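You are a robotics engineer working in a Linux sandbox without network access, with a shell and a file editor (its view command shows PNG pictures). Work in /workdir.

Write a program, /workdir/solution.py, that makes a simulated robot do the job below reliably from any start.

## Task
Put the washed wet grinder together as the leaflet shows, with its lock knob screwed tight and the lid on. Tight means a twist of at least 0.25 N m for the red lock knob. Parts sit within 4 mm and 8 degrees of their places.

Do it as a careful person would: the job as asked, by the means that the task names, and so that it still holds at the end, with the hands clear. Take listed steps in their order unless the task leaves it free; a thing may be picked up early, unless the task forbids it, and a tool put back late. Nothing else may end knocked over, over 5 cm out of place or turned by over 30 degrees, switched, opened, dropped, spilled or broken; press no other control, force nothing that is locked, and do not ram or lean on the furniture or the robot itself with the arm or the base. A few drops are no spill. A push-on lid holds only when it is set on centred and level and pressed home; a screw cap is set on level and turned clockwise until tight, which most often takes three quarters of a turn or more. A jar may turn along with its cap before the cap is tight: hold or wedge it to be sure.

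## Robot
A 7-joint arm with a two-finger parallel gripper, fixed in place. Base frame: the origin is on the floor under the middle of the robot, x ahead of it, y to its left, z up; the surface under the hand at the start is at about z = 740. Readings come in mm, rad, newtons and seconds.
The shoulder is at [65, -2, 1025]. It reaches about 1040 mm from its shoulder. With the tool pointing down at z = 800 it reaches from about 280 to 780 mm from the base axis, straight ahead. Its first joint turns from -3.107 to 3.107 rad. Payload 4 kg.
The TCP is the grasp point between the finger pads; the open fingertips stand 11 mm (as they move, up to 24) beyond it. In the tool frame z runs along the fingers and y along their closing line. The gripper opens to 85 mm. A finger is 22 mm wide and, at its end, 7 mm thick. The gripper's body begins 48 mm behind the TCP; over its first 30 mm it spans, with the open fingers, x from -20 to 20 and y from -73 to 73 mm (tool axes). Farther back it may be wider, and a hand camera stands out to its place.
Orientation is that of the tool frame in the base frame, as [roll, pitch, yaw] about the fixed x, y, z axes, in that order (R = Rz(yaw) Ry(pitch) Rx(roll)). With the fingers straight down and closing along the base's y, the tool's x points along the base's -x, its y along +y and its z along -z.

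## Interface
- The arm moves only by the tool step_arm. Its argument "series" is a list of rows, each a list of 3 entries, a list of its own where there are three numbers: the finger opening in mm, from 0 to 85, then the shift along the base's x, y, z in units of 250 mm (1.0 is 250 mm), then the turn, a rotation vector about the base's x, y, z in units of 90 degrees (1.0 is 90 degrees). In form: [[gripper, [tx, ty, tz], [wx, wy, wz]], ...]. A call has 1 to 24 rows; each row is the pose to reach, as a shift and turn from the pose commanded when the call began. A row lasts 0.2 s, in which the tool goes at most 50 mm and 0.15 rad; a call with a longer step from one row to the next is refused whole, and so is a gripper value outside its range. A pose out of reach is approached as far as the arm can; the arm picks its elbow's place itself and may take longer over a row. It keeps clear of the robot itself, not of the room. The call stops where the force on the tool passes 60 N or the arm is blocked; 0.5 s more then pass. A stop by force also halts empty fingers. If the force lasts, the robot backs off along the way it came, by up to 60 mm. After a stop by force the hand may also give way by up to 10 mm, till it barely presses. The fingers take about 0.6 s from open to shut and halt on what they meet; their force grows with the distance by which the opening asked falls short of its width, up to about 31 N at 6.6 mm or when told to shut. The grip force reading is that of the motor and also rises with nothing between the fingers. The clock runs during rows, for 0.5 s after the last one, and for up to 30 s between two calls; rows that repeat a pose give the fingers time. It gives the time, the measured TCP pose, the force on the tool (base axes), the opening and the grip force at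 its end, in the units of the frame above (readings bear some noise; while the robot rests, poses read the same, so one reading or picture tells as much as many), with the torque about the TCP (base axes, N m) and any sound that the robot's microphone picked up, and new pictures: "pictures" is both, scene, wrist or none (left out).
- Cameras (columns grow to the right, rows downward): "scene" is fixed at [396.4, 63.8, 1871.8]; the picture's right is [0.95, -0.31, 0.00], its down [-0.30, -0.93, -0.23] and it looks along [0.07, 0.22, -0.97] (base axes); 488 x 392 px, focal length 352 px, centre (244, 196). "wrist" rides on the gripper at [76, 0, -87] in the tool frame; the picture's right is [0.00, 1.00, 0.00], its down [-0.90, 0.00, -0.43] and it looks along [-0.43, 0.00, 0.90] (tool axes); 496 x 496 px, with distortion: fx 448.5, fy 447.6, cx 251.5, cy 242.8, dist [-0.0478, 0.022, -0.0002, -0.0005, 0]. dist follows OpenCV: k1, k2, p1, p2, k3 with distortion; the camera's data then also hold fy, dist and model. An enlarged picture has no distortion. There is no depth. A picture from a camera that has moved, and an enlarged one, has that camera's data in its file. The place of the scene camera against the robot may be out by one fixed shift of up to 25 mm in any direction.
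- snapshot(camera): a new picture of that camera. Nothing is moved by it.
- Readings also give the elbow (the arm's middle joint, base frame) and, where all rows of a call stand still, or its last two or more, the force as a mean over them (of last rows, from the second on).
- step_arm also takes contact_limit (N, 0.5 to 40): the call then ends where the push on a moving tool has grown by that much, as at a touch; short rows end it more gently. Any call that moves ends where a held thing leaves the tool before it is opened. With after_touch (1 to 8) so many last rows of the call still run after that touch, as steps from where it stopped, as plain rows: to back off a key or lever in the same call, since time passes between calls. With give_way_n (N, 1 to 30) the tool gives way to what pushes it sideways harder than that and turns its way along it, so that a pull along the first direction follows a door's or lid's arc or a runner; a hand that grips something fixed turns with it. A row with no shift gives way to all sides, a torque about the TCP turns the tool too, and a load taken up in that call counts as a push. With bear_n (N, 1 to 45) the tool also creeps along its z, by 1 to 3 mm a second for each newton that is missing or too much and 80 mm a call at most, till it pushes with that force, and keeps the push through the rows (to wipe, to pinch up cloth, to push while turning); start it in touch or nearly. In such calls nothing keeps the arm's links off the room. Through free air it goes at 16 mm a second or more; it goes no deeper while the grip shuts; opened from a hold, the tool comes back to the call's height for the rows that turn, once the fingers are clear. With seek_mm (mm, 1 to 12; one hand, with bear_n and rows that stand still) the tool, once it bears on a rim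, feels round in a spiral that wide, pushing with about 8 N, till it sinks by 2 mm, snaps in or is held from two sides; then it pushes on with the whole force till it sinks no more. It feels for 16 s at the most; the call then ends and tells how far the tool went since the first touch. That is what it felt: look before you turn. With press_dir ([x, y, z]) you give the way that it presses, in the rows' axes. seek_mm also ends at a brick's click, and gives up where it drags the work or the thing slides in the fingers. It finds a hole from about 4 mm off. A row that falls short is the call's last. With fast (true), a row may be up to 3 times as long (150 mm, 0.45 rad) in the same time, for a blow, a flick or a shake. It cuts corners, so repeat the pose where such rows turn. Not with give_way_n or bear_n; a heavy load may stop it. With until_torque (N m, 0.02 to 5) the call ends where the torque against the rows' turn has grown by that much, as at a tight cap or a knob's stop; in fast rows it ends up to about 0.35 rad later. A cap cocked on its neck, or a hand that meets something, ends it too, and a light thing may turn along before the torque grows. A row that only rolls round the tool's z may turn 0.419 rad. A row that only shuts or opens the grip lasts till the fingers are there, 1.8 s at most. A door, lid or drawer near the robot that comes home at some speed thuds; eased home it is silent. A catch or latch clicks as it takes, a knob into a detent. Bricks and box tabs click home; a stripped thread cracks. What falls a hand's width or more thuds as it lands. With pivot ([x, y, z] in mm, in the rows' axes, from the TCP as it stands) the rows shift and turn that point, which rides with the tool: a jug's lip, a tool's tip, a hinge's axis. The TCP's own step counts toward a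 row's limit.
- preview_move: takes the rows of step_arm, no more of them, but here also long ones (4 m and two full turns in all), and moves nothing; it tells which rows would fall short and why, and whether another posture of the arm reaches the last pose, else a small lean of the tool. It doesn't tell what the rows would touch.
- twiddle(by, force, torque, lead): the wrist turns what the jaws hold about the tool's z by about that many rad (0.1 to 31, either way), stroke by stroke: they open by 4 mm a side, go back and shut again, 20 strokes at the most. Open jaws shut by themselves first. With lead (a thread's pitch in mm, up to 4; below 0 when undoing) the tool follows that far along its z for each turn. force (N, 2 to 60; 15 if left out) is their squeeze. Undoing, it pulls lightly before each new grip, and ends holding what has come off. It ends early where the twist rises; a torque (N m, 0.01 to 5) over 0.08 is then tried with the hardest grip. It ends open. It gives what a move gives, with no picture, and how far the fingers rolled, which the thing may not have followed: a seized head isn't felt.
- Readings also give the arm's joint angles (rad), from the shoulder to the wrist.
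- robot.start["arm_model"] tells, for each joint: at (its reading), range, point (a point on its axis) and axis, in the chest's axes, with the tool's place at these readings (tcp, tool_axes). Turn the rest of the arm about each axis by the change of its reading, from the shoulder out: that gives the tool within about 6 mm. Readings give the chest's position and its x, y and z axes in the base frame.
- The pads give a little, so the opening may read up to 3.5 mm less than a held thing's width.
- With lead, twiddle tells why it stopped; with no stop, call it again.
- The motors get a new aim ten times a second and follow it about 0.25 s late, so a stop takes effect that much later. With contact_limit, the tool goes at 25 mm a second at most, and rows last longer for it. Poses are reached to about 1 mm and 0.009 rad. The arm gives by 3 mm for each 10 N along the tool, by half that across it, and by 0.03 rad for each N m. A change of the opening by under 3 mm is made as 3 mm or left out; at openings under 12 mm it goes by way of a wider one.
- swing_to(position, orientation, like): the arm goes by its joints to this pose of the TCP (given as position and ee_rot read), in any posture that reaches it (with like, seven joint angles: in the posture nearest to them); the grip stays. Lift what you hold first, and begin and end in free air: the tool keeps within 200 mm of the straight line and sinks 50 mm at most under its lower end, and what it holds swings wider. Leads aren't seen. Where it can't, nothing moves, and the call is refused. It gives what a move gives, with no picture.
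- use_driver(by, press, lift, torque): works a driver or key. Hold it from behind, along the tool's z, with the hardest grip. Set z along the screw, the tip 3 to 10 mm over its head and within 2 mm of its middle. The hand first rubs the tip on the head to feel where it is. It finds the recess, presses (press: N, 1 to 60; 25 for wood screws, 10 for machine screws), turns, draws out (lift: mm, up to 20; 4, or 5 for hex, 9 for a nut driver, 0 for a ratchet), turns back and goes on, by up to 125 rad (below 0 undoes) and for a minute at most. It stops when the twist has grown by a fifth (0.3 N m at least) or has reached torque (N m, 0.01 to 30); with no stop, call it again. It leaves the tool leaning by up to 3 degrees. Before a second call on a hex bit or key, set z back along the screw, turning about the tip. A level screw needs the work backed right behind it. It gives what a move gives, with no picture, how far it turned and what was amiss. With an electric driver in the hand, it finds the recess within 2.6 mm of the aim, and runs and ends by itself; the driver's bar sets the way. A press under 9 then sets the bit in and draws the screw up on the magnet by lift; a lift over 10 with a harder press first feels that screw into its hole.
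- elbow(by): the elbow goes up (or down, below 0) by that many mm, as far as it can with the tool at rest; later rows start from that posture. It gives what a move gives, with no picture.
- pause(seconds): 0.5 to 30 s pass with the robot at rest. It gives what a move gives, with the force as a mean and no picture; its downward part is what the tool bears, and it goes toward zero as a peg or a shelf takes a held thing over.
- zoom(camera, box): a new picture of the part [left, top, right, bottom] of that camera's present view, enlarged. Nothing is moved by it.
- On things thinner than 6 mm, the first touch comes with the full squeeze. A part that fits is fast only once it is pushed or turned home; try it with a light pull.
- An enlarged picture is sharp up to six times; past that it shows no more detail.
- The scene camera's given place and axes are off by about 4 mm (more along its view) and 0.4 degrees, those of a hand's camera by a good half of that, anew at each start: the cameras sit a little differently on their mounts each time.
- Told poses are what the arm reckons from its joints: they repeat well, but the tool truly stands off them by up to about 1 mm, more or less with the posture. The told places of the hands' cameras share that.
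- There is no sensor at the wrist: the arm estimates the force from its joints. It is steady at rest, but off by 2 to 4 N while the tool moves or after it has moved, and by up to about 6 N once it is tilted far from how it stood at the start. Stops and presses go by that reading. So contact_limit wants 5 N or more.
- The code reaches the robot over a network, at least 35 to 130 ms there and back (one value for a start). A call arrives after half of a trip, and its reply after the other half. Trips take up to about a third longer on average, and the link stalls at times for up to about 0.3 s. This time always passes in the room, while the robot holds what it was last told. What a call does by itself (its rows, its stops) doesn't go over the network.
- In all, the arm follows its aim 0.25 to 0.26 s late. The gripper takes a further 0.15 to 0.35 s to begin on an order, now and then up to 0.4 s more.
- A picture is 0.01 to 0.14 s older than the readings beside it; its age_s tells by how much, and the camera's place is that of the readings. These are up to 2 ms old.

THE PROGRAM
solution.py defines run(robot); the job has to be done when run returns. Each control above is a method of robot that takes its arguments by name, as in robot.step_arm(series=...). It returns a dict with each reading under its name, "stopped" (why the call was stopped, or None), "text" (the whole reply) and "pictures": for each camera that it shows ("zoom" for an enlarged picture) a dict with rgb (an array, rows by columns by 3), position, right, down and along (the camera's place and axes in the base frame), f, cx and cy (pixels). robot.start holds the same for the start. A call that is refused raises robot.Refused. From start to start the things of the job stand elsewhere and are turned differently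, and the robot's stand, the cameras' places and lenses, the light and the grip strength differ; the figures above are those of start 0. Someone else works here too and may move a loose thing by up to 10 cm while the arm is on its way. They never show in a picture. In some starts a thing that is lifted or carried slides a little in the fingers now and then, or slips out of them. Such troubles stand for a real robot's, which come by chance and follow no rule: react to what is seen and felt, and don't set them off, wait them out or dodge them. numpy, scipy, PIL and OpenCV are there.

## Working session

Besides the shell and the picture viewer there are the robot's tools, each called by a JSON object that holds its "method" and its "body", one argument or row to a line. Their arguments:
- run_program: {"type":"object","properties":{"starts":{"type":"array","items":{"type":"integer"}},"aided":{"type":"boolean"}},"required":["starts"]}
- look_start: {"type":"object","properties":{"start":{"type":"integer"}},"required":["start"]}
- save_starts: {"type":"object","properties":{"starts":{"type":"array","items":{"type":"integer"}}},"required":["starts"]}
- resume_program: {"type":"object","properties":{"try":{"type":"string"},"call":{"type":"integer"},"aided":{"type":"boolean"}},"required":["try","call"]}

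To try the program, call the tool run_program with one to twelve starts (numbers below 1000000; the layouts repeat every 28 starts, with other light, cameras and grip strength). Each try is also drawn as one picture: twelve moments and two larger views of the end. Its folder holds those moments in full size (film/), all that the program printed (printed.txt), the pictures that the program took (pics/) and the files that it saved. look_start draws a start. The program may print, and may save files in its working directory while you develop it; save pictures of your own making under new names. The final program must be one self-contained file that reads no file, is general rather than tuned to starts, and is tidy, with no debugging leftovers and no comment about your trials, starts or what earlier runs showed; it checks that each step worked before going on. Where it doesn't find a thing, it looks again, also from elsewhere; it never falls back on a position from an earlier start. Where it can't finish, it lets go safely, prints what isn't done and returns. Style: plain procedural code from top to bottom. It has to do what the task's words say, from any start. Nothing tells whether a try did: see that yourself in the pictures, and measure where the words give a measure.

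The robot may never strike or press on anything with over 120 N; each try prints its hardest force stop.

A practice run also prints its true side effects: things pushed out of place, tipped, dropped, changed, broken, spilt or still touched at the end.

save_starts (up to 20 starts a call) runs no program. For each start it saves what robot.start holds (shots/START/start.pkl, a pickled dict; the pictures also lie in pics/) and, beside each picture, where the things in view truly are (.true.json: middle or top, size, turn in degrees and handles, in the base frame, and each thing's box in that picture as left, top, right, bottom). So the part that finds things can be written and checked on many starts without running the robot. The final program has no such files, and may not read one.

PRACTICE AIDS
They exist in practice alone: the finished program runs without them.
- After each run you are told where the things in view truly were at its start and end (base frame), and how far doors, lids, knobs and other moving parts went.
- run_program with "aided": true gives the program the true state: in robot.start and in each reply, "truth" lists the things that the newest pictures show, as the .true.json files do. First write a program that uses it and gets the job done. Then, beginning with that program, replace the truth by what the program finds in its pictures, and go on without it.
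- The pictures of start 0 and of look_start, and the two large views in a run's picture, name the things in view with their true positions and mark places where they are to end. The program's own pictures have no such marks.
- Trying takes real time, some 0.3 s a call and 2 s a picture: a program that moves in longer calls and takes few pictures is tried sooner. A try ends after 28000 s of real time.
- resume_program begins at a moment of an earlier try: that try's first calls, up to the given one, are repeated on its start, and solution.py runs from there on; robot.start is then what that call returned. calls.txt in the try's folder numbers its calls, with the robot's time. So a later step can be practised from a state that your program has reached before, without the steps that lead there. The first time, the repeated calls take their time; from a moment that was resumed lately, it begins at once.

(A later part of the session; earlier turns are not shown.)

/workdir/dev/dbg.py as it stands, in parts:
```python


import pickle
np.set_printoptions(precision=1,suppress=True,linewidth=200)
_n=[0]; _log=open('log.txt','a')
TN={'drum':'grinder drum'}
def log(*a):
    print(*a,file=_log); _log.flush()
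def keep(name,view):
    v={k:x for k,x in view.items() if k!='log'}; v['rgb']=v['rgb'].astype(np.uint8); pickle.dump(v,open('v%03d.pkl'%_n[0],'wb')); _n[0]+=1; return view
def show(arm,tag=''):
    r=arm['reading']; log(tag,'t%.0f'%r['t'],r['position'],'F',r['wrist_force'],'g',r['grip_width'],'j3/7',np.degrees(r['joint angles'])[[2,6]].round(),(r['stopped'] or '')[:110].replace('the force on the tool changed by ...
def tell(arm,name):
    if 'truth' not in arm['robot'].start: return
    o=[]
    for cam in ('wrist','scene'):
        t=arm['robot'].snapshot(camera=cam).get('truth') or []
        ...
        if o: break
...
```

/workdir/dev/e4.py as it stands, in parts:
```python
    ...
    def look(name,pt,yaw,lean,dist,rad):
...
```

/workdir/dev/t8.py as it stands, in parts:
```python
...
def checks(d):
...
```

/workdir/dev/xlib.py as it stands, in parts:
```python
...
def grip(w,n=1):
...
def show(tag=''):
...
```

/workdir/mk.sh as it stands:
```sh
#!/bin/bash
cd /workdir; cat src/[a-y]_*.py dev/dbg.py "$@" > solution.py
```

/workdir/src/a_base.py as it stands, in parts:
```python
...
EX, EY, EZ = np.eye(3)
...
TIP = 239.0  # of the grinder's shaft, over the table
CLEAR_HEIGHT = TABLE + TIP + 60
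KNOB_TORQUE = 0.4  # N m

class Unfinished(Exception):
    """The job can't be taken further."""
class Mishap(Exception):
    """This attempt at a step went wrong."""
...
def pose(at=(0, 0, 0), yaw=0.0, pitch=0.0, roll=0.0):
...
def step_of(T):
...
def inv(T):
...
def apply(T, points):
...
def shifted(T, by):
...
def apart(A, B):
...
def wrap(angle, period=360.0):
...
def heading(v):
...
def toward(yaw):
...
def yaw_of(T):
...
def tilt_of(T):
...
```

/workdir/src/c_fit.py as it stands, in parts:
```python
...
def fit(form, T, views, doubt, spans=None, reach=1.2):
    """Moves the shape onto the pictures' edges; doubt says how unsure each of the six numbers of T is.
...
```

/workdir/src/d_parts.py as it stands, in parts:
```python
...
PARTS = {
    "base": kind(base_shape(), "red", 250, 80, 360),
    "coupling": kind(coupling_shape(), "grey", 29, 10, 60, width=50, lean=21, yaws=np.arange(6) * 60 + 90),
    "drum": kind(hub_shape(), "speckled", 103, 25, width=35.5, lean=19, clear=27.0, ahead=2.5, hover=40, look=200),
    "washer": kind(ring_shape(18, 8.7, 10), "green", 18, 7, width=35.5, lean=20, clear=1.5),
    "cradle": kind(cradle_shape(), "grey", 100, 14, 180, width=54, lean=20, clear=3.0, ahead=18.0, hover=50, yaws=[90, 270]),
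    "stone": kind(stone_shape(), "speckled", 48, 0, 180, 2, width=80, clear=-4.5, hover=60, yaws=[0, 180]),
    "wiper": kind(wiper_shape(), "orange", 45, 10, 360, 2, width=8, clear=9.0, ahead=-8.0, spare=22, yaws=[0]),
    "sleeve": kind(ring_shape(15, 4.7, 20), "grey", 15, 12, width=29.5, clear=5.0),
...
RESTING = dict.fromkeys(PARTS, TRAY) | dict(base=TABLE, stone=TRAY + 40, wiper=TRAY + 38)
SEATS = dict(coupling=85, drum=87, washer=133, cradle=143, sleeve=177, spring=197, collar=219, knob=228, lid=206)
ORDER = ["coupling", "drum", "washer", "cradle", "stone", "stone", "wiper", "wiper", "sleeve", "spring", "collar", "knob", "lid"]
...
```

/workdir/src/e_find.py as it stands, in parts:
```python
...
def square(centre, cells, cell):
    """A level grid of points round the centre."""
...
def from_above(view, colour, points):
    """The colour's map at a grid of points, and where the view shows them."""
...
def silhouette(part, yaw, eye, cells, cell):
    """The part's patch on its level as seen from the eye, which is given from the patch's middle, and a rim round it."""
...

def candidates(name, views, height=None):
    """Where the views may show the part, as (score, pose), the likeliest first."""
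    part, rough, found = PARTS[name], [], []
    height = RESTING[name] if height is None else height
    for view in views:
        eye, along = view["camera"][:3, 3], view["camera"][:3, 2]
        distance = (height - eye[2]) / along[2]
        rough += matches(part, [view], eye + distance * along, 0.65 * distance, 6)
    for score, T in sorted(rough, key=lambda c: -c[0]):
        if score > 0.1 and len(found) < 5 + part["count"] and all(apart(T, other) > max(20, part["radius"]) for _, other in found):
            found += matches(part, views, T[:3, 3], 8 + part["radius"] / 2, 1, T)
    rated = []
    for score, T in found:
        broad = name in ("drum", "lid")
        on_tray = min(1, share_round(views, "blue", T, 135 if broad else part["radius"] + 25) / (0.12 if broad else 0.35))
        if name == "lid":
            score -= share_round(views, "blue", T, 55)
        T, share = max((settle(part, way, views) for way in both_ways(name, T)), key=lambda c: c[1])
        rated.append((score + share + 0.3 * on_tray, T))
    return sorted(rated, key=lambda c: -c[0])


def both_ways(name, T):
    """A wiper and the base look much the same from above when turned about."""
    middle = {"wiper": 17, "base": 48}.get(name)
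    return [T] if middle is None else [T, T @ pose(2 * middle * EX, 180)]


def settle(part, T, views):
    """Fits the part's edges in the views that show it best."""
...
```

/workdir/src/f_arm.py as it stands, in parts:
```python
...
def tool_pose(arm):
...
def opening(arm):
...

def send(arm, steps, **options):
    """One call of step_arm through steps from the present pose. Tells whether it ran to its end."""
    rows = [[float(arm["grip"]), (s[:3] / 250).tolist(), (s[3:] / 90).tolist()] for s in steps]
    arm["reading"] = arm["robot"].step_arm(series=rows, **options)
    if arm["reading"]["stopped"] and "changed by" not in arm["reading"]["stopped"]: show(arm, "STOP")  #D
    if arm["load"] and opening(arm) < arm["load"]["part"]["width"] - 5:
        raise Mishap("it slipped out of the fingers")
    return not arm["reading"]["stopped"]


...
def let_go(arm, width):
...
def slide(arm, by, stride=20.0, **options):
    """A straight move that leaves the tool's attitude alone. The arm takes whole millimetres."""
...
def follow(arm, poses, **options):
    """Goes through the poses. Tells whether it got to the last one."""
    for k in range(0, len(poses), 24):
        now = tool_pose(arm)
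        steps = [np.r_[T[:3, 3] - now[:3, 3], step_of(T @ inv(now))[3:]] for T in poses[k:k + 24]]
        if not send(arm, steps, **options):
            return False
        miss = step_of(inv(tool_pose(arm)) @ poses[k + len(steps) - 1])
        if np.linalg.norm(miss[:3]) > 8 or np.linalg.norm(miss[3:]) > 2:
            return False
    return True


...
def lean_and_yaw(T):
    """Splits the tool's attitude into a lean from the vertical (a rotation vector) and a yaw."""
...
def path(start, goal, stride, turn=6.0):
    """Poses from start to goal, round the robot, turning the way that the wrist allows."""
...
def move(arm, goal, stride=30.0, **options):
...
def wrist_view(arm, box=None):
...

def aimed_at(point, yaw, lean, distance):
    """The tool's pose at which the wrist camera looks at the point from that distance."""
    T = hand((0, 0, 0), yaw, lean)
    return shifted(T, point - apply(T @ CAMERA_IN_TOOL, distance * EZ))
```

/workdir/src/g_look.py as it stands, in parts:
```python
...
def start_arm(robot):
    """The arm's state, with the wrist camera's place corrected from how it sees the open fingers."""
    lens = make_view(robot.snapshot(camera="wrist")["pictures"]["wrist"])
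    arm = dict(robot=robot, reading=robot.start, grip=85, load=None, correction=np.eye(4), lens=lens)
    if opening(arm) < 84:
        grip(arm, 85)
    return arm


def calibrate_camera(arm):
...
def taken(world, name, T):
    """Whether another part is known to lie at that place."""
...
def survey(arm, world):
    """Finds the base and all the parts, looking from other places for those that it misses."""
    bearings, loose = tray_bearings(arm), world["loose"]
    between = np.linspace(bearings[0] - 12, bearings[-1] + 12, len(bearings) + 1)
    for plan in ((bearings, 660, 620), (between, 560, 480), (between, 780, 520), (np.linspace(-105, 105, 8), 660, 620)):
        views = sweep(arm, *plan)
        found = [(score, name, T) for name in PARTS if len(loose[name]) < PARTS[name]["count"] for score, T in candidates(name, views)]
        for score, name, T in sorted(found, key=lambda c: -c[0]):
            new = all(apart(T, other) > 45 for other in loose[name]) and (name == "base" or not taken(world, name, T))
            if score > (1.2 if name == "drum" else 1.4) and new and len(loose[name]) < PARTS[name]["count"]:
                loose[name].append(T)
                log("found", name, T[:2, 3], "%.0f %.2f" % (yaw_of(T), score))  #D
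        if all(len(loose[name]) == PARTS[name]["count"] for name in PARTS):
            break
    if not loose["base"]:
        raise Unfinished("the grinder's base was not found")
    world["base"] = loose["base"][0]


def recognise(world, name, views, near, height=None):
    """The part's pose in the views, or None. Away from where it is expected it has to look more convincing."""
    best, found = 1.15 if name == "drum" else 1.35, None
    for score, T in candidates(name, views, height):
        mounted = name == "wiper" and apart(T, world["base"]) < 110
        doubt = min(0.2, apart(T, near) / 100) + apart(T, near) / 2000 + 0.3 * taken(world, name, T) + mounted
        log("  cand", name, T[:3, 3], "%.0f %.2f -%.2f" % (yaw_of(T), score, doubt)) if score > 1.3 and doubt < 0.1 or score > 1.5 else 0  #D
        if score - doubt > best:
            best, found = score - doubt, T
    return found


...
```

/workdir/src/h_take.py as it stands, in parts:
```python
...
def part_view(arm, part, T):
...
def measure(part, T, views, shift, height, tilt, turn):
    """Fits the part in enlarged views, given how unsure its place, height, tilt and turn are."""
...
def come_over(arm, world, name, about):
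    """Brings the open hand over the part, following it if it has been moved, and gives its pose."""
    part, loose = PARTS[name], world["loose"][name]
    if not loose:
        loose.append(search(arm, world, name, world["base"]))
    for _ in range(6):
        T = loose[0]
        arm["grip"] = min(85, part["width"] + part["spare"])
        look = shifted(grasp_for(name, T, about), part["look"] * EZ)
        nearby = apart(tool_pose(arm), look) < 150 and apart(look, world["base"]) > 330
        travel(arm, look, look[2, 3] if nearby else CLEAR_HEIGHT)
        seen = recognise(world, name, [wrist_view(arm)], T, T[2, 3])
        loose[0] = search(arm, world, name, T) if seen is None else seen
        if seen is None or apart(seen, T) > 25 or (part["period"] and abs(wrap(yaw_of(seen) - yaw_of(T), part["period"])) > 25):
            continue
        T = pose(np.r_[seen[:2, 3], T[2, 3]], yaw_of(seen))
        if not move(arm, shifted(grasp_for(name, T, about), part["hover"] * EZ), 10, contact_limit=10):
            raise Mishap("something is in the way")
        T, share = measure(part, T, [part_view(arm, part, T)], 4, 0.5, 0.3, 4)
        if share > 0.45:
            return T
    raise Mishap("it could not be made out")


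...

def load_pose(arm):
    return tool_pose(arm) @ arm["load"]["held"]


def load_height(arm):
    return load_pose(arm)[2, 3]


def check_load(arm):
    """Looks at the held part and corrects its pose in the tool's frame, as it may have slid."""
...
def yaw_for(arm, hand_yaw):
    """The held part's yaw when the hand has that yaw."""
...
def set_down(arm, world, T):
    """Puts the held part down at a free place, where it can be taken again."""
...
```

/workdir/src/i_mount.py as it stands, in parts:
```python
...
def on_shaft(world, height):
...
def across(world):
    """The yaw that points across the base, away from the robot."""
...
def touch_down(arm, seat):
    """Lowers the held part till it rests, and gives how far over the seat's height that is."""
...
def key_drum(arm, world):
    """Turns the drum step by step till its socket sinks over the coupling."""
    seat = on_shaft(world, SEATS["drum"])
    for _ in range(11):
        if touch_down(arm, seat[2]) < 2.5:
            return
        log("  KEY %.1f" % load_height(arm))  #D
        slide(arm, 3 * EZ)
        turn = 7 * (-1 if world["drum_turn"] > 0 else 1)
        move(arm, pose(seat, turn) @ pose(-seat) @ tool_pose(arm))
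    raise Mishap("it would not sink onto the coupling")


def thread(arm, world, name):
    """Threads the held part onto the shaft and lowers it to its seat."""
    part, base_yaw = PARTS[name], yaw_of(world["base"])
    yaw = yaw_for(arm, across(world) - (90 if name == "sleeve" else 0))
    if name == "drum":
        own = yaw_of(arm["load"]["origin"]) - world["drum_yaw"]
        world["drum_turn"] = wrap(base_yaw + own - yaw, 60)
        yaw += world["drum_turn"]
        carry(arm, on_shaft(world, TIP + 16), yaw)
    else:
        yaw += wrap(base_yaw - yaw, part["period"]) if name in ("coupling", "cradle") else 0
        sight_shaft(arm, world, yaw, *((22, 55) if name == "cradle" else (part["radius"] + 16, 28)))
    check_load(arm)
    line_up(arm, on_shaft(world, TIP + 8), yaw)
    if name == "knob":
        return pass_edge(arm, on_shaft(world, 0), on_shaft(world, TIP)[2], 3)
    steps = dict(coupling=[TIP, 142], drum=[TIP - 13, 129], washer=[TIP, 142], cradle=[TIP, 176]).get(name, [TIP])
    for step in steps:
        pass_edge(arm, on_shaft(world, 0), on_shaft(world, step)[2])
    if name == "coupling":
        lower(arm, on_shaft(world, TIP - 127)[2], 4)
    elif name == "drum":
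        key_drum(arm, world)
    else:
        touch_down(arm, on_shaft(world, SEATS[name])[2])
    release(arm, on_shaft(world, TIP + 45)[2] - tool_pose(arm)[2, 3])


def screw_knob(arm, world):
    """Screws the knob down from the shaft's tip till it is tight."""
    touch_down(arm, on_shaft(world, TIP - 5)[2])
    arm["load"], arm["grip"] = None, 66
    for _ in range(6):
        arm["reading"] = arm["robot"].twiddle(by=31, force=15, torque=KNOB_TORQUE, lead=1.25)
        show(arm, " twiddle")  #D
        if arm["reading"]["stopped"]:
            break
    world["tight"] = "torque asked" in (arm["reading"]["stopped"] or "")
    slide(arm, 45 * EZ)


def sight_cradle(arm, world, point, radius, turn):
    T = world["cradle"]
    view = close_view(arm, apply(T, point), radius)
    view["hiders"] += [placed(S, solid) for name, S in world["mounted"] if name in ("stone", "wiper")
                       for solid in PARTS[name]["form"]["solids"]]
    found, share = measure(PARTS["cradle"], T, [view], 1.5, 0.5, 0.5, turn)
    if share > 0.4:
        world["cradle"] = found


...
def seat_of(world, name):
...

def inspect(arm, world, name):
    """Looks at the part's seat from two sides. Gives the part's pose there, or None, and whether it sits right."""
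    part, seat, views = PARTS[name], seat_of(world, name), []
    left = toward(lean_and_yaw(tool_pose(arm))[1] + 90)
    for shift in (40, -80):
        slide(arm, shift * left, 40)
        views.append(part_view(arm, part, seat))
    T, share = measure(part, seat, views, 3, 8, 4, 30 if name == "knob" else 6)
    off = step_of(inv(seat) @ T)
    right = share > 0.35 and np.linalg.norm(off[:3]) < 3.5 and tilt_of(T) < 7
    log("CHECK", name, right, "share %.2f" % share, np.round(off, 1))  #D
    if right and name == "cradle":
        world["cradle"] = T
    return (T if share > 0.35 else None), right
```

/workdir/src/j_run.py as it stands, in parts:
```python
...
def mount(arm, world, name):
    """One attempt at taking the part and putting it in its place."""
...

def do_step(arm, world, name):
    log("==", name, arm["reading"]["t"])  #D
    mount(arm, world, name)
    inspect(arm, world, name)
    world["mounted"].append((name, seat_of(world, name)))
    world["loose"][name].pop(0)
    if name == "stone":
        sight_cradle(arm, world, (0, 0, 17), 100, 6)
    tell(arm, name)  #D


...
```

```bash
cd /workdir && for s in 7 9; do echo "--- $s"; sed -n '/== knob/,$p' runs/016_start$s/log.txt | grep -v cand | cut -c1-230; done; grep -h twiddle runs/01[0-4]*/log.txt | cut -c1-260 | head
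```

```text
--- 7
== knob 523.3
  fit 80 [ 145.6 -742.4  744. ] yaw -13.7 tilt 0.0 share 0.95 moved [ 0.1 -0.3  0.2  0.  -0.   0.2]
 shut t539 [145.4, -741.0, 776.2] F [-0.3, 0.9, -0.5] g 43.7 j3/7 [-4.  9.]   
 low 743.8 t549 [78.1, -486.2, 776.0] F [1.5, 0.0, -0.6] g 43.7 j3/7 [-1. -2.] stopped in row 10: the force on the tool changed by as much as was asked; the commanded pose now lies on the r  
  fit 82 [  77.3 -486.1  744.4] yaw 17.6 tilt 0.0 share 0.38 moved [-0.  -0.4  0.   0.  -0.   2.2]
  fit 84 [  78.2 -488.1  744. ] yaw 32.1 tilt 0.0 share 0.96 moved [ 0.1 -0.9 -0.4 -0.  -0.  -0.2]
 shut t570 [78.1, -487.8, 775.3] F [-0.5, 1.4, -2.7] g 43.7 j3/7 [0. 0.]   
  shaft 85 [ 450.8 -291.6  978.5] share 0.52
  fit 87 [ 458.4 -244.4  992.5] yaw 55.7 tilt 0.5 share 0.94 moved [-0.2  0.2 -0.2 -0.3 -0.1  0. ]
  fit 87 [ 458.5 -244.3  992.4] yaw 55.6 tilt 0.6 share 0.95 moved [-0.1  0.2 -0.3 -0.3 -0.2 -0.1]
 twiddle t648 [449.2, -291.3, 1007.2] F [0.3, 0.5, -1.8] g 64.4 j3/7 [  47. -149.]   15.01
 twiddle t710 [449.2, -291.9, 1005.3] F [0.0, -0.6, -0.1] g 64.4 j3/7 [  72. -175.]   13.265
 twiddle t778 [449.4, -290.8, 1004.6] F [0.2, -0.5, -0.5] g 65.1 j3/7 [ 32. -44.] the twist at the wrist rose to the torque asked for  10.542
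  fit 89 [ 449.3 -290.9  966.1] yaw -154.7 tilt 1.6 share 0.67 moved [ 1.  -1.2 -1.4 -1.7  0.2 -0.7]
CHECK knob True share 0.67 [ 1.  -1.2 -1.4 -1.7  0.2 -0.7]
TRUE knob ([449.0, -292.0, 980.0], 145.0, 0)
== lid 781.9
  fit 91 [ 816.4 -144.   743.8] yaw 0.0 tilt 0.1 share 0.95 moved [-0.  -0.1  0.   0.   0.1 -0. ]
 shut t798 [816.4, -144.5, 831.1] F [-1.7, -1.1, 0.0] g 35.5 j3/7 [10.  3.]   
  fit 92 [ 451.6 -291.4  999.3] yaw -26.2 tilt 0.3 share 0.91 moved [-0.1  0.  -0.2  0.1  0.3  0. ]
  fit 92 [ 450.5 -290.2  998.8] yaw -26.2 tilt 1.3 share 0.92 moved [-1.5  0.6 -0.6  0.5  1.3  0. ]
 low 945.6 t815 [451.1, -292.3, 1033.0] F [-2.5, 0.2, 4.2] g 35.5 j3/7 [19.  6.]   
  fit 94 [ 450.1 -291.3  940.7] yaw -154.0 tilt 0.3 share 0.73 moved [ 0.5 -0.5 -4.9 -0.4 -0.1 -0. ]
CHECK lid False share 0.73 [ 0.5 -0.5 -4.9 -0.4 -0.1 -0. ]
TRUE lid ([451.0, -292.0, 985.0], -160.0, 0)
--- 9
== knob 532.6
  fit 86 [802.5 132.  743. ] yaw 15.0 tilt 0.1 share 0.94 moved [-0.6  0.5 -0.9  0.  -0.1  0. ]
 shut t548 [799.7, 131.4, 775.2] F [-0.8, -1.7, 1.2] g 43.5 j3/7 [-43.  -5.]   
 low 743.3 t558 [542.0, 69.2, 775.5] F [-0.9, -2.3, 1.2] g 43.5 j3/7 [-40. -43.] stopped in row 11: the force on the tool changed by as much as was asked; the commanded pose now lies on the r  
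  fit 88 [544.4  70.1 742.8] yaw 7.7 tilt 0.1 share 0.96 moved [ 0.  -0.  -0.9  0.  -0.1  0.1]
 shut t572 [543.7, 69.8, 774.2] F [-1.4, -1.5, 2.1] g 43.5 j3/7 [-42. -37.]   
  shaft 89 [338.3 460.1 978.5] share 0.41
  fit 91 [291.4 466.3 992.9] yaw 27.5 tilt 0.3 share 0.92 moved [-0.1 -0.2 -0.2  0.2 -0.2 -0.1]
  fit 91 [291.4 466.4 992.8] yaw 27.4 tilt 0.4 share 0.92 moved [-0.1 -0.1 -0.3  0.4 -0.2 -0.2]
 twiddle t650 [338.8, 459.7, 1003.8] F [-1.4, -1.7, 0.0] g 64.3 j3/7 [  12. -145.]   14.661
 twiddle t715 [309.0, 445.7, 1000.6] F [-1.7, -2.9, -0.8] g 0.0 j3/7 [70. -6.] the grip shut on nothing  4.677
  fit 93 [339.1 459.5 970.1] yaw -71.0 tilt 1.3 share 0.64 moved [ 0.8  0.4  2.7 -1.1  0.6 -8.7]
CHECK knob True share 0.64 [ 0.8  0.4  2.7 -1.1  0.6 -8.7]
TRUE knob ([338.0, 460.0, 983.0], -131.0, 0)
== lid 719.0
  fit 95 [223.5 814.5 743.4] yaw -0.0 tilt 0.0 share 0.96 moved [ 0.1 -0.3 -0.5 -0.   0.   0. ]
 shut t733 [222.6, 810.3, 829.8] F [-0.7, -1.1, 3.2] g 35.5 j3/7 [50. 15.]   
  fit 96 [338.9 460.3 999.6] yaw -19.4 tilt 0.2 share 0.97 moved [ 0.2 -0.3 -0.7 -0.3  0.1  0. ]
  fit 96 [338.  459.1 999.2] yaw -19.4 tilt 1.3 share 0.97 moved [-0.2 -1.7 -1.1 -1.3  0.4 -0. ]
 low 945.0 t751 [337.3, 456.2, 1032.1] F [-2.0, -2.0, 10.2] g 35.5 j3/7 [25. 12.]   
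  fit 98 [339.  460.5 939.3] yaw -62.3 tilt 0.7 share 0.70 moved [-0.1  0.8 -6.2  0.1  0.7 -0. ]
CHECK lid False share 0.70 [-0.1  0.8 -6.2  0.1  0.7 -0. ]
TRUE lid ([338.0, 460.0, 985.0], -64.0, 0)
```

```bash
cd /workdir/dev && cat > t9.py <<'E'
from t8 import *
res={}
for s in (1,2,7,9,17):
    c=checks('../runs/016_start%d'%s)
    for i,(n,V,seat,T) in enumerate(c):
        p=PARTS[n]; turn=(30 if n=='knob' else 6) if p['period'] else 0
        def f(S,V): 
            T,sh=fit(p['form'],S,V,[2,2,2,3,3,turn],[2,2,0,0,0,turn]); o=step_of(inv(S)@T); return '%.2f(%.1f,%.1f,%.0f)'%(sh,np.hypot(*o[:2]),o[2],tilt_of(T))
        res.setdefault((i,n),[]).append(f(seat,V)+' lo %s'%f(shifted(seat,-10*EZ),V)[:4]+' ab %s'%(f(seat,c[i-1][1])[:4] if i else '-'))
for k,v in res.items(): print('%-9s'%k[1],' | '.join(v))
E
time python t9.py; grep -n twiddle ../runs/016_start7/calls.txt; tail -12 ../runs/016_start7/calls.txt
```

```text
coupling  0.86(1.3,-1.1,1) lo 0.75 ab - | 0.87(1.3,0.2,0) lo 0.72 ab - | 0.76(0.9,-1.3,1) lo 0.73 ab - | 0.79(0.4,-1.6,0) lo 0.71 ab - | 0.84(0.6,-1.7,1) lo 0.64 ab -
drum      0.81(1.6,-0.3,2) lo 0.56 ab 0.32 | 0.79(1.4,0.9,1) lo 0.52 ab 0.29 | 0.73(1.2,0.3,0) lo 0.57 ab 0.38 | 0.70(1.3,-1.6,1) lo 0.57 ab 0.31 | 0.84(1.4,0.7,1) lo 0.51 ab 0.29
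washer    0.88(1.3,-1.2,0) lo 0.54 ab 0.67 | 0.90(0.7,1.0,0) lo 0.52 ab 0.65 | 0.90(0.7,-0.0,1) lo 0.55 ab 0.61 | 0.64(1.0,-0.4,0) lo 0.54 ab 0.53 | 0.90(0.9,-0.6,0) lo 0.52 ab 0.62
cradle    0.83(0.9,0.7,0) lo 0.54 ab 0.43 | 0.82(0.4,0.9,0) lo 0.52 ab 0.42 | 0.73(0.7,1.5,1) lo 0.45 ab 0.48 | 0.57(1.1,0.5,1) lo 0.40 ab 0.43 | 0.78(0.7,0.8,0) lo 0.53 ab 0.49
stone     0.74(2.4,-0.0,0) lo 0.57 ab 0.67 | 0.72(0.7,0.8,0) lo 0.57 ab 0.75 | 0.74(1.6,0.4,0) lo 0.57 ab 0.63 | 0.51(1.1,-0.6,1) lo 0.53 ab 0.66 | 0.74(2.0,-0.2,0) lo 0.57 ab 0.62
stone     0.70(0.5,-0.7,1) lo 0.60 ab 0.12 | 0.78(2.1,-0.9,0) lo 0.56 ab 0.00 | 0.73(0.6,-0.0,0) lo 0.55 ab 0.21 | 0.58(1.2,-0.6,0) lo 0.49 ab 0.25 | 0.75(0.8,-0.3,1) lo 0.57 ab 0.00
wiper     0.40(2.4,0.2,2) lo 0.30 ab 0.42 | 0.36(2.2,-0.7,1) lo 0.23 ab 0.43
wiper     0.53(1.5,-2.4,2) lo 0.45 ab 0.00 | 0.40(0.9,0.2,1) lo 0.45 ab 0.00
sleeve    0.80(0.8,0.5,0) lo 0.37 ab 0.21 | 0.65(0.4,0.5,0) lo 0.44 ab 0.19
spring    0.75(1.7,1.5,0) lo 0.73 ab 0.47 | 0.72(0.2,-0.1,0) lo 0.72 ab 0.43
collar    0.94(0.5,0.9,0) lo 0.60 ab 0.54 | 0.83(0.5,-0.3,0) lo 0.50 ab 0.59
knob      0.72(0.8,0.0,0) lo 0.42 ab 0.49 | 0.61(0.4,1.6,2) lo 0.36 ab 0.37
lid       0.63(0.6,-0.4,1) lo 0.71 ab 0.28 | 0.66(0.6,-0.5,1) lo 0.69 ab 0.27
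357:357 647.7 s twiddle
358:358 709.6 s twiddle
359:359 778.3 s twiddle
379 808.7 s step_arm
380 809.5 s step_arm
381 811.8 s step_arm
382 813.4 s step_arm
383 814.9 s step_arm
384 817.4 s step_arm
385 818.6 s step_arm
386 819.6 s step_arm
387 819.7 s zoom
388 820.7 s step_arm
389 820.9 s zoom
390 821.1 s snapshot
real	0m6.015s
user	0m9.002s
sys	0m0.512s
```

```bash
cd /workdir && cat > dev/r5.py <<'E'
def run(robot):
    arm=dict(robot=robot,reading=robot.start,grip=66,load=None)
    log(robot.start['text'][:900])
    def st(tag):
        t=robot.snapshot(camera='wrist')['truth']; t=t['things'] if isinstance(t,dict) else t
        d=[x for x in t if 'knob' in x['name']]; r=arm['reading']
        log(tag,'t%.0f'%r['t'],r['position'],'hand %.1f'%yaw_of(tool_pose(arm)),[(x['centre'],x['yaw']) for x in d],'M',r['moment'],'F',r['wrist_force'],r['grip_width'],(r['stopped'] or '')[:60],r.get('sound',''))
    st('start')
    grip(arm,0); st('shut')
    for k in range(14):
        send(arm,np.array([[0,0,0,0,0,-1.],[0,0,0,0,0,-2.],[0,0,0,0,0,-3.],[0,0,0,0,0,-3.],[0,0,0,0,0,-3.]])); st('turn')
    grip(arm,66); st('open')
    for q in (0.6,1.0):
        arm['reading']=robot.twiddle(by=3,force=15,torque=q,lead=1.25); st('twiddle %.1f'%q); log(arm['reading']['text'][:400])
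E
./mk.sh dev/r5.py
```

```text
(no output)
```

{"method": "resume_program", "body": {
  "try": "016_start7",
  "call": 359,
  "aided": true
}}

```text
start 7: the program ran to its end; ended at 834 s after 37 calls; force stops 0; side effects: none; picture: runs/020_start7/film.png
truly, at the start (base frame, mm): grinder base middle [406.0, -313.0, 859.0], turned -154.0 degrees; black drive coupling middle [125.0, -437.0, 751.0], turned -134.0 degrees; grinder drum middle [641.0, 24.0, 806.0], turned -134.0 degrees; green washer middle [77.0, -487.0, 749.0], turned -134.0 degrees; roller cradle middle [298.0, -698.0, 761.0], turned -134.0 degrees; black sleeve middle [190.0, -492.0, 754.0], turned -134.0 degrees; coil spring middle [145.0, -539.0, 755.0], turned -134.0 degrees; brass collar middle [63.0, -668.0, 748.0], turned -134.0 degrees; clear drum lid middle [816.0, -145.0, 783.0], turned -134.0 degrees; roller stone middle [249.0, -575.0, 784.0], turned -134.0 degrees; orange wiper middle [47.0, -549.0, 777.0], turned -134.0 degrees; roller stone middle [166.0, -662.0, 784.0], turned -134.0 degrees; orange wiper middle [-1.0, -599.0, 777.0], turned -134.0 degrees; red lock knob middle [144.0, -742.0, 756.0], turned -134.0 degrees
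truly, at the end (base frame, mm): grinder base middle [406.0, -313.0, 859.0], turned -154.0 degrees; grinder drum middle [449.0, -292.0, 889.0], turned 139.0 degrees; roller cradle middle [449.0, -292.0, 900.0], turned -151.0 degrees; black sleeve middle [449.0, -292.0, 927.0], turned 148.0 degrees; coil spring middle [448.0, -289.0, 948.0], turned -108.0 degrees; brass collar middle [449.0, -291.0, 963.0], turned -107.0 degrees; clear drum lid middle [816.0, -145.0, 783.0], turned -134.0 degrees; roller stone middle [495.0, -265.0, 894.0], turned 28.0 degrees; orange wiper middle [414.0, -226.0, 891.0], turned 29.0 degrees; roller stone middle [402.0, -318.0, 894.0], turned -152.0 degrees; orange wiper middle [485.0, -357.0, 891.0], turned -151.0 degrees; red lock knob middle [449.0, -292.0, 980.0], turned 120.0 degrees; grinder leaflet middle [695.0, -547.0, 873.0], turned -138.0 degrees; blue tray middle [728.0, -60.0, 746.0], turned -134.0 degrees
```

```bash
cd /workdir && cut -c1-330 runs/020_start7/log.txt
```

```text
t: 778.3
position: [449.4, -291.1, 1004.7]
ee_rot: [-3.138, 0.003, -1.646]
wrist_force: [0.2, -0.5, -0.5]
mean force: [0.39, -0.17, -0.48]
moment: [0.15, -0.04, -0.03]
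grip_width: 65.1
finger_force: 0.1
joint angles: [-0.298, 0.482, 0.559, 1.421, -0.262, 1.312, -0.773]
elbow: [247.8, -64.0, 1396.1]
chest position: [0.2, 0.1, 1024.8]
chest axes: [[1.0, 0.0, 0.0], [0.0, 1.0, 0.0], [0.0, 0.0, 1.0]]
fingers rolled: 10.542
strokes: 6
stopped: the twist at the wrist rose to the torque asked for
start t778 [449.4, -291.1, 1004.7] hand -94.3 [([449.0, -292.0, 980.0], 145.0)] M [0.15, -0.04, -0.03] F [0.2, -0.5, -0.5] 65.1 the twist at the wrist rose to the torque asked for 
shut t781 [449.4, -291.1, 1004.8] hand -94.3 [([449.0, -292.0, 980.0], 145.0)] M [0.52, 0.45, 0.03] F [0.5, -2.8, -0.9] 43.7  
turn t782 [449.5, -291.1, 1004.9] hand -96.3 [([449.0, -292.0, 980.0], 143.0)] M [-0.49, -0.97, 0.35] F [-2.8, 2.3, -1.2] 43.7  
turn t784 [449.5, -291.1, 1005.0] hand -99.2 [([449.0, -292.0, 980.0], 140.0)] M [0.15, 0.47, 0.44] F [2.2, -2.4, 0.3] 43.7  
turn t786 [449.5, -291.2, 1005.1] hand -102.2 [([449.0, -292.0, 980.0], 138.0)] M [-0.04, -0.77, 0.51] F [-1.6, -0.9, -1.5] 43.7  
turn t788 [449.6, -291.2, 1005.0] hand -105.1 [([449.0, -292.0, 980.0], 135.0)] M [-0.29, -0.67, 0.66] F [-1.4, -0.1, -1.4] 43.7  
turn t790 [449.6, -291.4, 1004.9] hand -107.8 [([449.0, -292.0, 980.0], 133.0)] M [0.44, 0.5, 0.57] F [0.5, -1.5, 1.0] 43.7  
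turn t792 [449.5, -291.4, 1004.9] hand -110.7 [([449.0, -292.0, 980.0], 131.0)] M [-0.45, -0.63, 0.4] F [-0.2, 0.6, 0.1] 43.7  
turn t793 [449.6, -291.2, 1004.9] hand -113.7 [([449.0, -292.0, 980.0], 130.0)] M [0.17, -0.06, 0.83] F [-2.4, -0.7, 2.5] 44.0  
turn t795 [449.8, -290.9, 1004.7] hand -117.0 [([449.0, -292.0, 980.0], 130.0)] M [-0.11, 0.18, 0.81] F [0.2, 1.2, 0.4] 44.0  
turn t797 [449.9, -290.7, 1004.5] hand -120.0 [([449.0, -292.0, 980.0], 129.0)] M [-0.19, 0.01, 0.59] F [-0.1, 1.1, -1.2] 44.0  
turn t799 [449.9, -290.9, 1004.4] hand -123.2 [([449.0, -292.0, 980.0], 129.0)] M [-0.1, 0.41, 0.56] F [1.4, 3.6, 2.5] 43.7  
turn t800 [449.5, -291.5, 1004.3] hand -126.4 [([449.0, -292.0, 980.0], 129.0)] M [0.34, 0.36, 0.46] F [-1.0, -1.7, 2.5] 43.7  
turn t802 [449.7, -291.3, 1004.4] hand -129.1 [([449.0, -292.0, 980.0], 128.0)] M [0.16, 0.18, 0.48] F [1.1, -1.5, -0.2] 43.3  
turn t804 [449.7, -291.2, 1004.6] hand -131.7 [([449.0, -292.0, 980.0], 128.0)] M [0.49, 0.18, 0.56] F [-0.6, -1.0, 2.0] 43.3  
turn t806 [449.6, -291.4, 1004.9] hand -134.7 [([449.0, -292.0, 980.0], 127.0)] M [-0.51, -0.39, 0.74] F [-2.9, 3.4, 3.0] 43.7  
open t808 [449.6, -291.4, 1005.0] hand -134.9 [([449.0, -292.0, 980.0], 127.0)] M [-0.09, -0.23, -0.17] F [-2.2, 0.4, 0.5] 65.9  
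twiddle 0.6 t821 [450.4, -290.6, 1004.7] hand -136.8 [([449.0, -292.0, 980.0], 122.0)] M [-0.1, -0.09, -0.2] F [0.1, 0.9, -0.4] 64.0 the twist at the wrist rose to the torque asked for 
t: 820.6
position: [450.4, -290.6, 1004.7]
ee_rot: [3.142, 0.0, -2.387]
wrist_force: [0.1, 0.9, -0.4]
mean force: [0.45, 0.37, -0.21]
moment: [-0.1, -0.09, -0.2]
grip_width: 64.0
finger_force: 0.1
joint angles: [-0.197, 0.513, 0.73, 1.419, -0.344, 1.339, -1.447]
elbow: [265.2, -47.9, 1389.0]
chest position: [0.2, 0.1, 1024.8]
chest axes: [[1.0, 0.0, 0.0], [0.0, 1.0, 0.0], [0.0, 0.0, 1.0]]
fingers 
twiddle 1.0 t833 [451.0, -290.2, 1004.7] hand -142.1 [([449.0, -292.0, 980.0], 120.0)] M [0.01, -0.31, -0.02] F [-1.4, 0.0, -0.8] 64.0 the twist at the wrist rose to the torque asked for 
t: 833.4
position: [451.0, -290.2, 1004.7]
ee_rot: [-3.141, 0.002, -2.48]
wrist_force: [-1.4, 0.0, -0.8]
mean force: [-1.25, 0.2, -0.95]
moment: [0.01, -0.31, -0.02]
grip_width: 64.0
finger_force: 0.0
joint angles: [-0.185, 0.518, 0.749, 1.421, -0.354, 1.34, -1.531]
elbow: [266.9, -46.0, 1388.1]
chest position: [0.2, 0.1, 1024.8]
chest axes: [[1.0, 0.0, 0.0], [0.0, 1.0, 0.0], [0.0, 0.0, 1.0]]
fing
```

```bash
cd /workdir && grep -h "TRUE drum" runs/016_*/log.txt; grep -h -o "grinder base middle[^;]*" runs/016_*/printed.txt | head -3; cp -r src src_016 && python - <<'E'
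import re
def sub(f,a,b,n=1):
    s=open('src/'+f).read(); assert s.count(a)>=1,(f,a); open('src/'+f,'w').write(s.replace(a,b) if n==0 else s.replace(a,b,n))
sub('a_base.py','KNOB_TORQUE = 0.4  # N m','KNOB_TORQUE = 0.6  # N m, well over the 0.25 asked for, as the arm only estimates it')
sub('d_parts.py','width=35.5, lean=19, clear=27.0, ahead=2.5, hover=40, look=200)','width=34.5, lean=19, clear=25.0, ahead=2.5, hover=42, look=200,\n                 yaws=np.arange(10) * 36)')
sub('d_parts.py','spare=22, yaws=[0])','spare=22, look=150, yaws=[0])')
sub('e_find.py','''        T, share = max((settle(part, way, views) for way in both_ways(name, T)), key=lambda c: c[1])
''','''        T, share = settle(part, T, views)
        if name == "base":
            T, share = max((T, share), settle(part, T @ pose(96 * EX, 180), views), key=lambda c: c[1])
        if name == "wiper":
            T, share = settle(part, blade_side(views, T), views)
''')
sub('e_find.py','''def both_ways(name, T):
    """A wiper and the base look much the same from above when turned about."""
    middle = {"wiper": 17, "base": 48}.get(name)
    return [T] if middle is None else [T, T @ pose(2 * middle * EX, 180)]
''','''def blade_side(views, T):
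    """A wiper looks the same from above when turned about: gives the pose that has orange where the blade hangs."""
    blade = np.array([[(x, 0, z) for x in range(27, 40, 2) for z in range(-35, -23, 2)]])
    return max((T, T @ pose(34 * EX, 180)),
               key=lambda way: sum(from_above(view, "orange", apply(way, blade))[0].sum() for view in views))
''')
sub('f_arm.py','''    if arm["load"] and opening(arm) < arm["load"]["part"]["width"] - 5:
        raise Mishap("it slipped out of the fingers")
''','''    if arm["load"] and opening(arm) < arm["load"]["part"]["width"] - 5:
        arm["lost"], arm["load"] = load_pose(arm), None
        raise Mishap("it slipped out of the fingers")
''')
sub('f_arm.py','''def send(arm''','''def load_pose(arm):
    return tool_pose(arm) @ arm["load"]["held"]


def load_height(arm):
    return load_pose(arm)[2, 3]


def send(arm''')
sub('h_take.py','''def load_pose(arm):
    return tool_pose(arm) @ arm["load"]["held"]


def load_height(arm):
    return load_pose(arm)[2, 3]


''','')
sub('f_arm.py','''    for k in range(0, len(poses), 24):
        now = tool_pose(arm)
        steps = [np.r_[T[:3, 3] - now[:3, 3], step_of(T @ inv(now))[3:]] for T in poses[k:k + 24]]
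        if not send(arm, steps, **options):
            return False
        miss = step_of(inv(tool_pose(arm)) @ poses[k + len(steps) - 1])
        if np.linalg.norm(miss[:3]) > 8 or np.linalg.norm(miss[3:]) > 2:
            return False
    return True
''','''    while poses:
        now = tool_pose(arm)
        poses = path(now, poses[0], 46, 8) + poses[1:]
        rows, poses = poses[:24], poses[24:]
        if not send(arm, [np.r_[T[:3, 3] - now[:3, 3], step_of(T @ inv(now))[3:]] for T in rows], **options):
            return False
        miss = step_of(inv(tool_pose(arm)) @ rows[-1])
        if np.linalg.norm(miss[:3]) > 6: log("MISS", miss, len(poses), arm["reading"]["text"][-200:].replace("\\n", " "))  #D
        if np.linalg.norm(miss[:3]) > 25 or np.linalg.norm(miss[3:]) > 6:
            return False
    return True
''')
sub('f_arm.py','''def aimed_at(''','''def from_both_sides(arm, aside, look):
    """What look() gives with the hand that far to the left and to the right of its place."""
    left, views = toward(lean_and_yaw(tool_pose(arm))[1] + 90), []
    for shift in (aside, -2 * aside):
        slide(arm, shift * left, 40)
        views.append(look())
    return views


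def aimed_at(''')
sub('g_look.py','grip=85, load=None,','grip=85, load=None, lost=None,')
sub('g_look.py','''0.3 * taken(world, name, T) + mounted
''','''0.3 * (taken(world, name, T) or twin) + mounted
''')
sub('g_look.py','''        doubt = min(0.2''','''        twin = any(apart(T, other) < 45 for other in world["loose"][name][1:])
        doubt = min(0.2''')
sub('g_look.py','''            best, found = score - doubt, T
''','''            best, found = score - doubt, T if PARTS[name]["period"] else pose(T[:3, 3], yaw_of(near))
''')
sub('g_look.py','''    world["base"] = loose["base"][0]
''','''    world["base"] = loose["base"][0]
    world["cradle"] = world["base"] @ pose(SEATS["cradle"] * EZ)
    if loose["drum"] and loose["lid"]:
        # The drum's socket is out of sight; the best guess is that it lies square to its tray.
        at = loose["drum"][0][:3, 3]
        loose["drum"][0] = pose(at, heading(loose["lid"][0][:3, 3] - at) - 90)
''')
sub('h_take.py','''        seen = recognise(world, name, [wrist_view(arm)], T, T[2, 3])
''','''        views = from_both_sides(arm, 70, lambda: wrist_view(arm)) if name == "wiper" else [wrist_view(arm)]
        seen = recognise(world, name, views, T, T[2, 3])
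        if seen is None or apart(seen, T) > 9: log("MOVED", name, T[:2, 3], None if seen is None else seen[:2, 3]); tell(arm, name)  #D
''')
sub('i_mount.py','''    seat = on_shaft(world, SEATS["drum"])
''','''    seat = on_shaft(world, SEATS["drum"])
    turn = 7 if wrap(across(world) - yaw_of(tool_pose(arm))) > 0 else -7
''')
sub('i_mount.py','''        turn = 7 * (-1 if world["drum_turn"] > 0 else 1)
''','')
sub('i_mount.py','''    yaw = yaw_for(arm, across(world) - (90 if name == "sleeve" else 0))
    if name == "drum":
        own = yaw_of(arm["load"]["origin"]) - world["drum_yaw"]
        world["drum_turn"] = wrap(base_yaw + own - yaw, 60)
        yaw += world["drum_turn"]
''','''    yaw = yaw_for(arm, across(world) + dict(sleeve=-90, knob=60).get(name, 0))
    if name == "drum":
        yaw += wrap(base_yaw - yaw, 60)
''')
s=open('src/i_mount.py').read()
a=s.index('def screw_knob'); b=s.index('def sight_cradle')
s=s[:a]+'''def screw_knob(arm, world):
    """Screws the knob down from the shaft's tip till a second try at the full torque hardly turns it."""
    touch_down(arm, on_shaft(world, TIP - 5)[2])
    start, turned, firm = tool_pose(arm), 0.0, False
    arm["load"], arm["grip"] = None, 66
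    for _ in range(8):
        reading = arm["reading"] = arm["robot"].twiddle(by=31, force=15, torque=KNOB_TORQUE, lead=1.25)
        show(arm, " twiddle")  #D
        rolled = abs(reading.get("fingers rolled", 0))
        turned += rolled
        was_firm, firm = firm, "torque asked" in (reading["stopped"] or "")
        if was_firm and firm and rolled < 0.8:
            slide(arm, 45 * EZ)
            if turned < 20:
                raise Unfinished("the knob jammed before it was down")
            return
        move(arm, shifted(start, (tool_pose(arm)[2, 3] - start[2, 3]) * EZ))
    raise Unfinished("the knob did not get tight")


'''+s[b:]
a=s.index('def inspect')
s=s[:a]+'''def inspect(arm, world, name):
    """Looks at the part's seat from two sides. Gives the part's pose there, or None, and whether it sits right."""
    part, seat = PARTS[name], seat_of(world, name)
    arm["grip"] = 85
    views = from_both_sides(arm, 45, lambda: part_view(arm, part, seat))
    turn = 30 if name == "knob" else 6
    T, share = measure(part, seat, views, 2, 2, 3, turn)
    other, other_share = measure(part, seat, views, 5, 14, 5, turn)
    if other_share > share + 0.12:
        T, share = other, other_share
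    off = step_of(inv(seat) @ T)
    right = share > 0.3 and np.linalg.norm(off[:3]) < 4.5 and tilt_of(T) < 8
    log("CHECK", name, right, "share %.2f" % share, np.round(off, 1), "colour %.2f" % colour_share(part, T, views))  #D
    if right and name == "cradle":
        world["cradle"] = T
    return (T if share > 0.3 else None), right


'''
open('src/i_mount.py','w').write(s)
sub('e_find.py','''def candidates(''','''def colour_share(part, T, views):
    """The share of the part's colour in the patch that it covers at this pose."""
    cell, middle = part["radius"] / 20, T[:3, 3] + part["level"] * EZ
    sums = np.zeros(2)
    for view in views:
        patch = silhouette(part, yaw_of(T), view["camera"][:3, 3] - middle, 24, cell)[0]
        sums += (np.array(from_above(view, part["colour"], square(middle, 24, cell))) * patch).sum((1, 2))
    return sums[0] / (sums[1] + 1)


def candidates(''')
s=open('src/j_run.py').read()
a=s.index('def do_step')
s=s[:a]+'''def recover(arm, world, name):
    """Empties the hand after a mishap and draws it clear."""
    if arm["load"]:
        set_down(arm, world, arm["load"]["origin"])
    else:
        let_go(arm, opening(arm) + 11)
        slide(arm, 60 * EZ)
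    if arm["lost"] is not None:
        world["loose"][name][0] = pose(np.r_[arm["lost"][:2, 3], RESTING[name]], yaw_of(arm["lost"]))
        arm["lost"] = None


def do_step(arm, world, name):
    """Puts one part in its place, trying again where an attempt goes wrong."""
    log("==", name, arm["reading"]["t"])  #D
    for attempt in range(4):
        try:
            if attempt:
                recover(arm, world, name)
            mount(arm, world, name)
            break
        except Mishap as trouble:
            print("The %s, attempt %d: %s." % (name, attempt + 1, trouble))
            show(arm, "MISHAP %s" % trouble); tell(arm, name)  #D
    else:
        raise Unfinished("the %s could not be put in" % name)
    inspect(arm, world, name)
    world["mounted"].append((name, seat_of(world, name)))
    world["loose"][name].pop(0)
    if name == "stone":
        sight_cradle(arm, world, (0, 0, 17), 100, 6)
    tell(arm, name)  #D


def run(robot):
    arm = start_arm(robot)
    world = dict(loose={name: [] for name in PARTS}, mounted=[], vacant=[])
    try:
        calibrate_camera(arm)
        survey(arm, world)
        for name in ORDER:
            do_step(arm, world, name)
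    except Unfinished as reason:
        print("Not finished: %s." % reason)
        log("UNFINISHED", reason)  #D


'''
open('src/j_run.py','w').write(s)
E
./mk.sh && python -c "import solution" ; rm -f log.txt; cd dev && time python t7.py fan wiper base
```

```text
TRUE drum ([349.0, 395.0, 889.0], -121.0, 0)
TRUE drum ([384.0, 498.0, 1082.0], -92.0, 2)
TRUE drum ([499.0, -29.0, 889.0], -160.0, 0)
TRUE drum ([242.0, 523.0, 889.0], -111.0, 0)
TRUE drum ([449.0, -292.0, 889.0], 139.0, 0)
TRUE drum ([339.0, 460.0, 889.0], -124.0, 0)
wiper     1.41(2,1)/1.14 1.75(2,-1)/1.20 1.95(33,-180)/1.34 1.78(3,-1)/1.21 1.59(2,-0)/1.20 1.67(2,-1)/0.94
base      1.73(3,1)/0.00 1.73(2,-0)/0.00 1.78(1,0)/0.00 1.76(3,0)/0.00 1.77(3,0)/0.00 1.77(0,-0)/0.68
36.454554319381714
real	0m36.902s
user	1m9.613s
sys	0m1.022s
```

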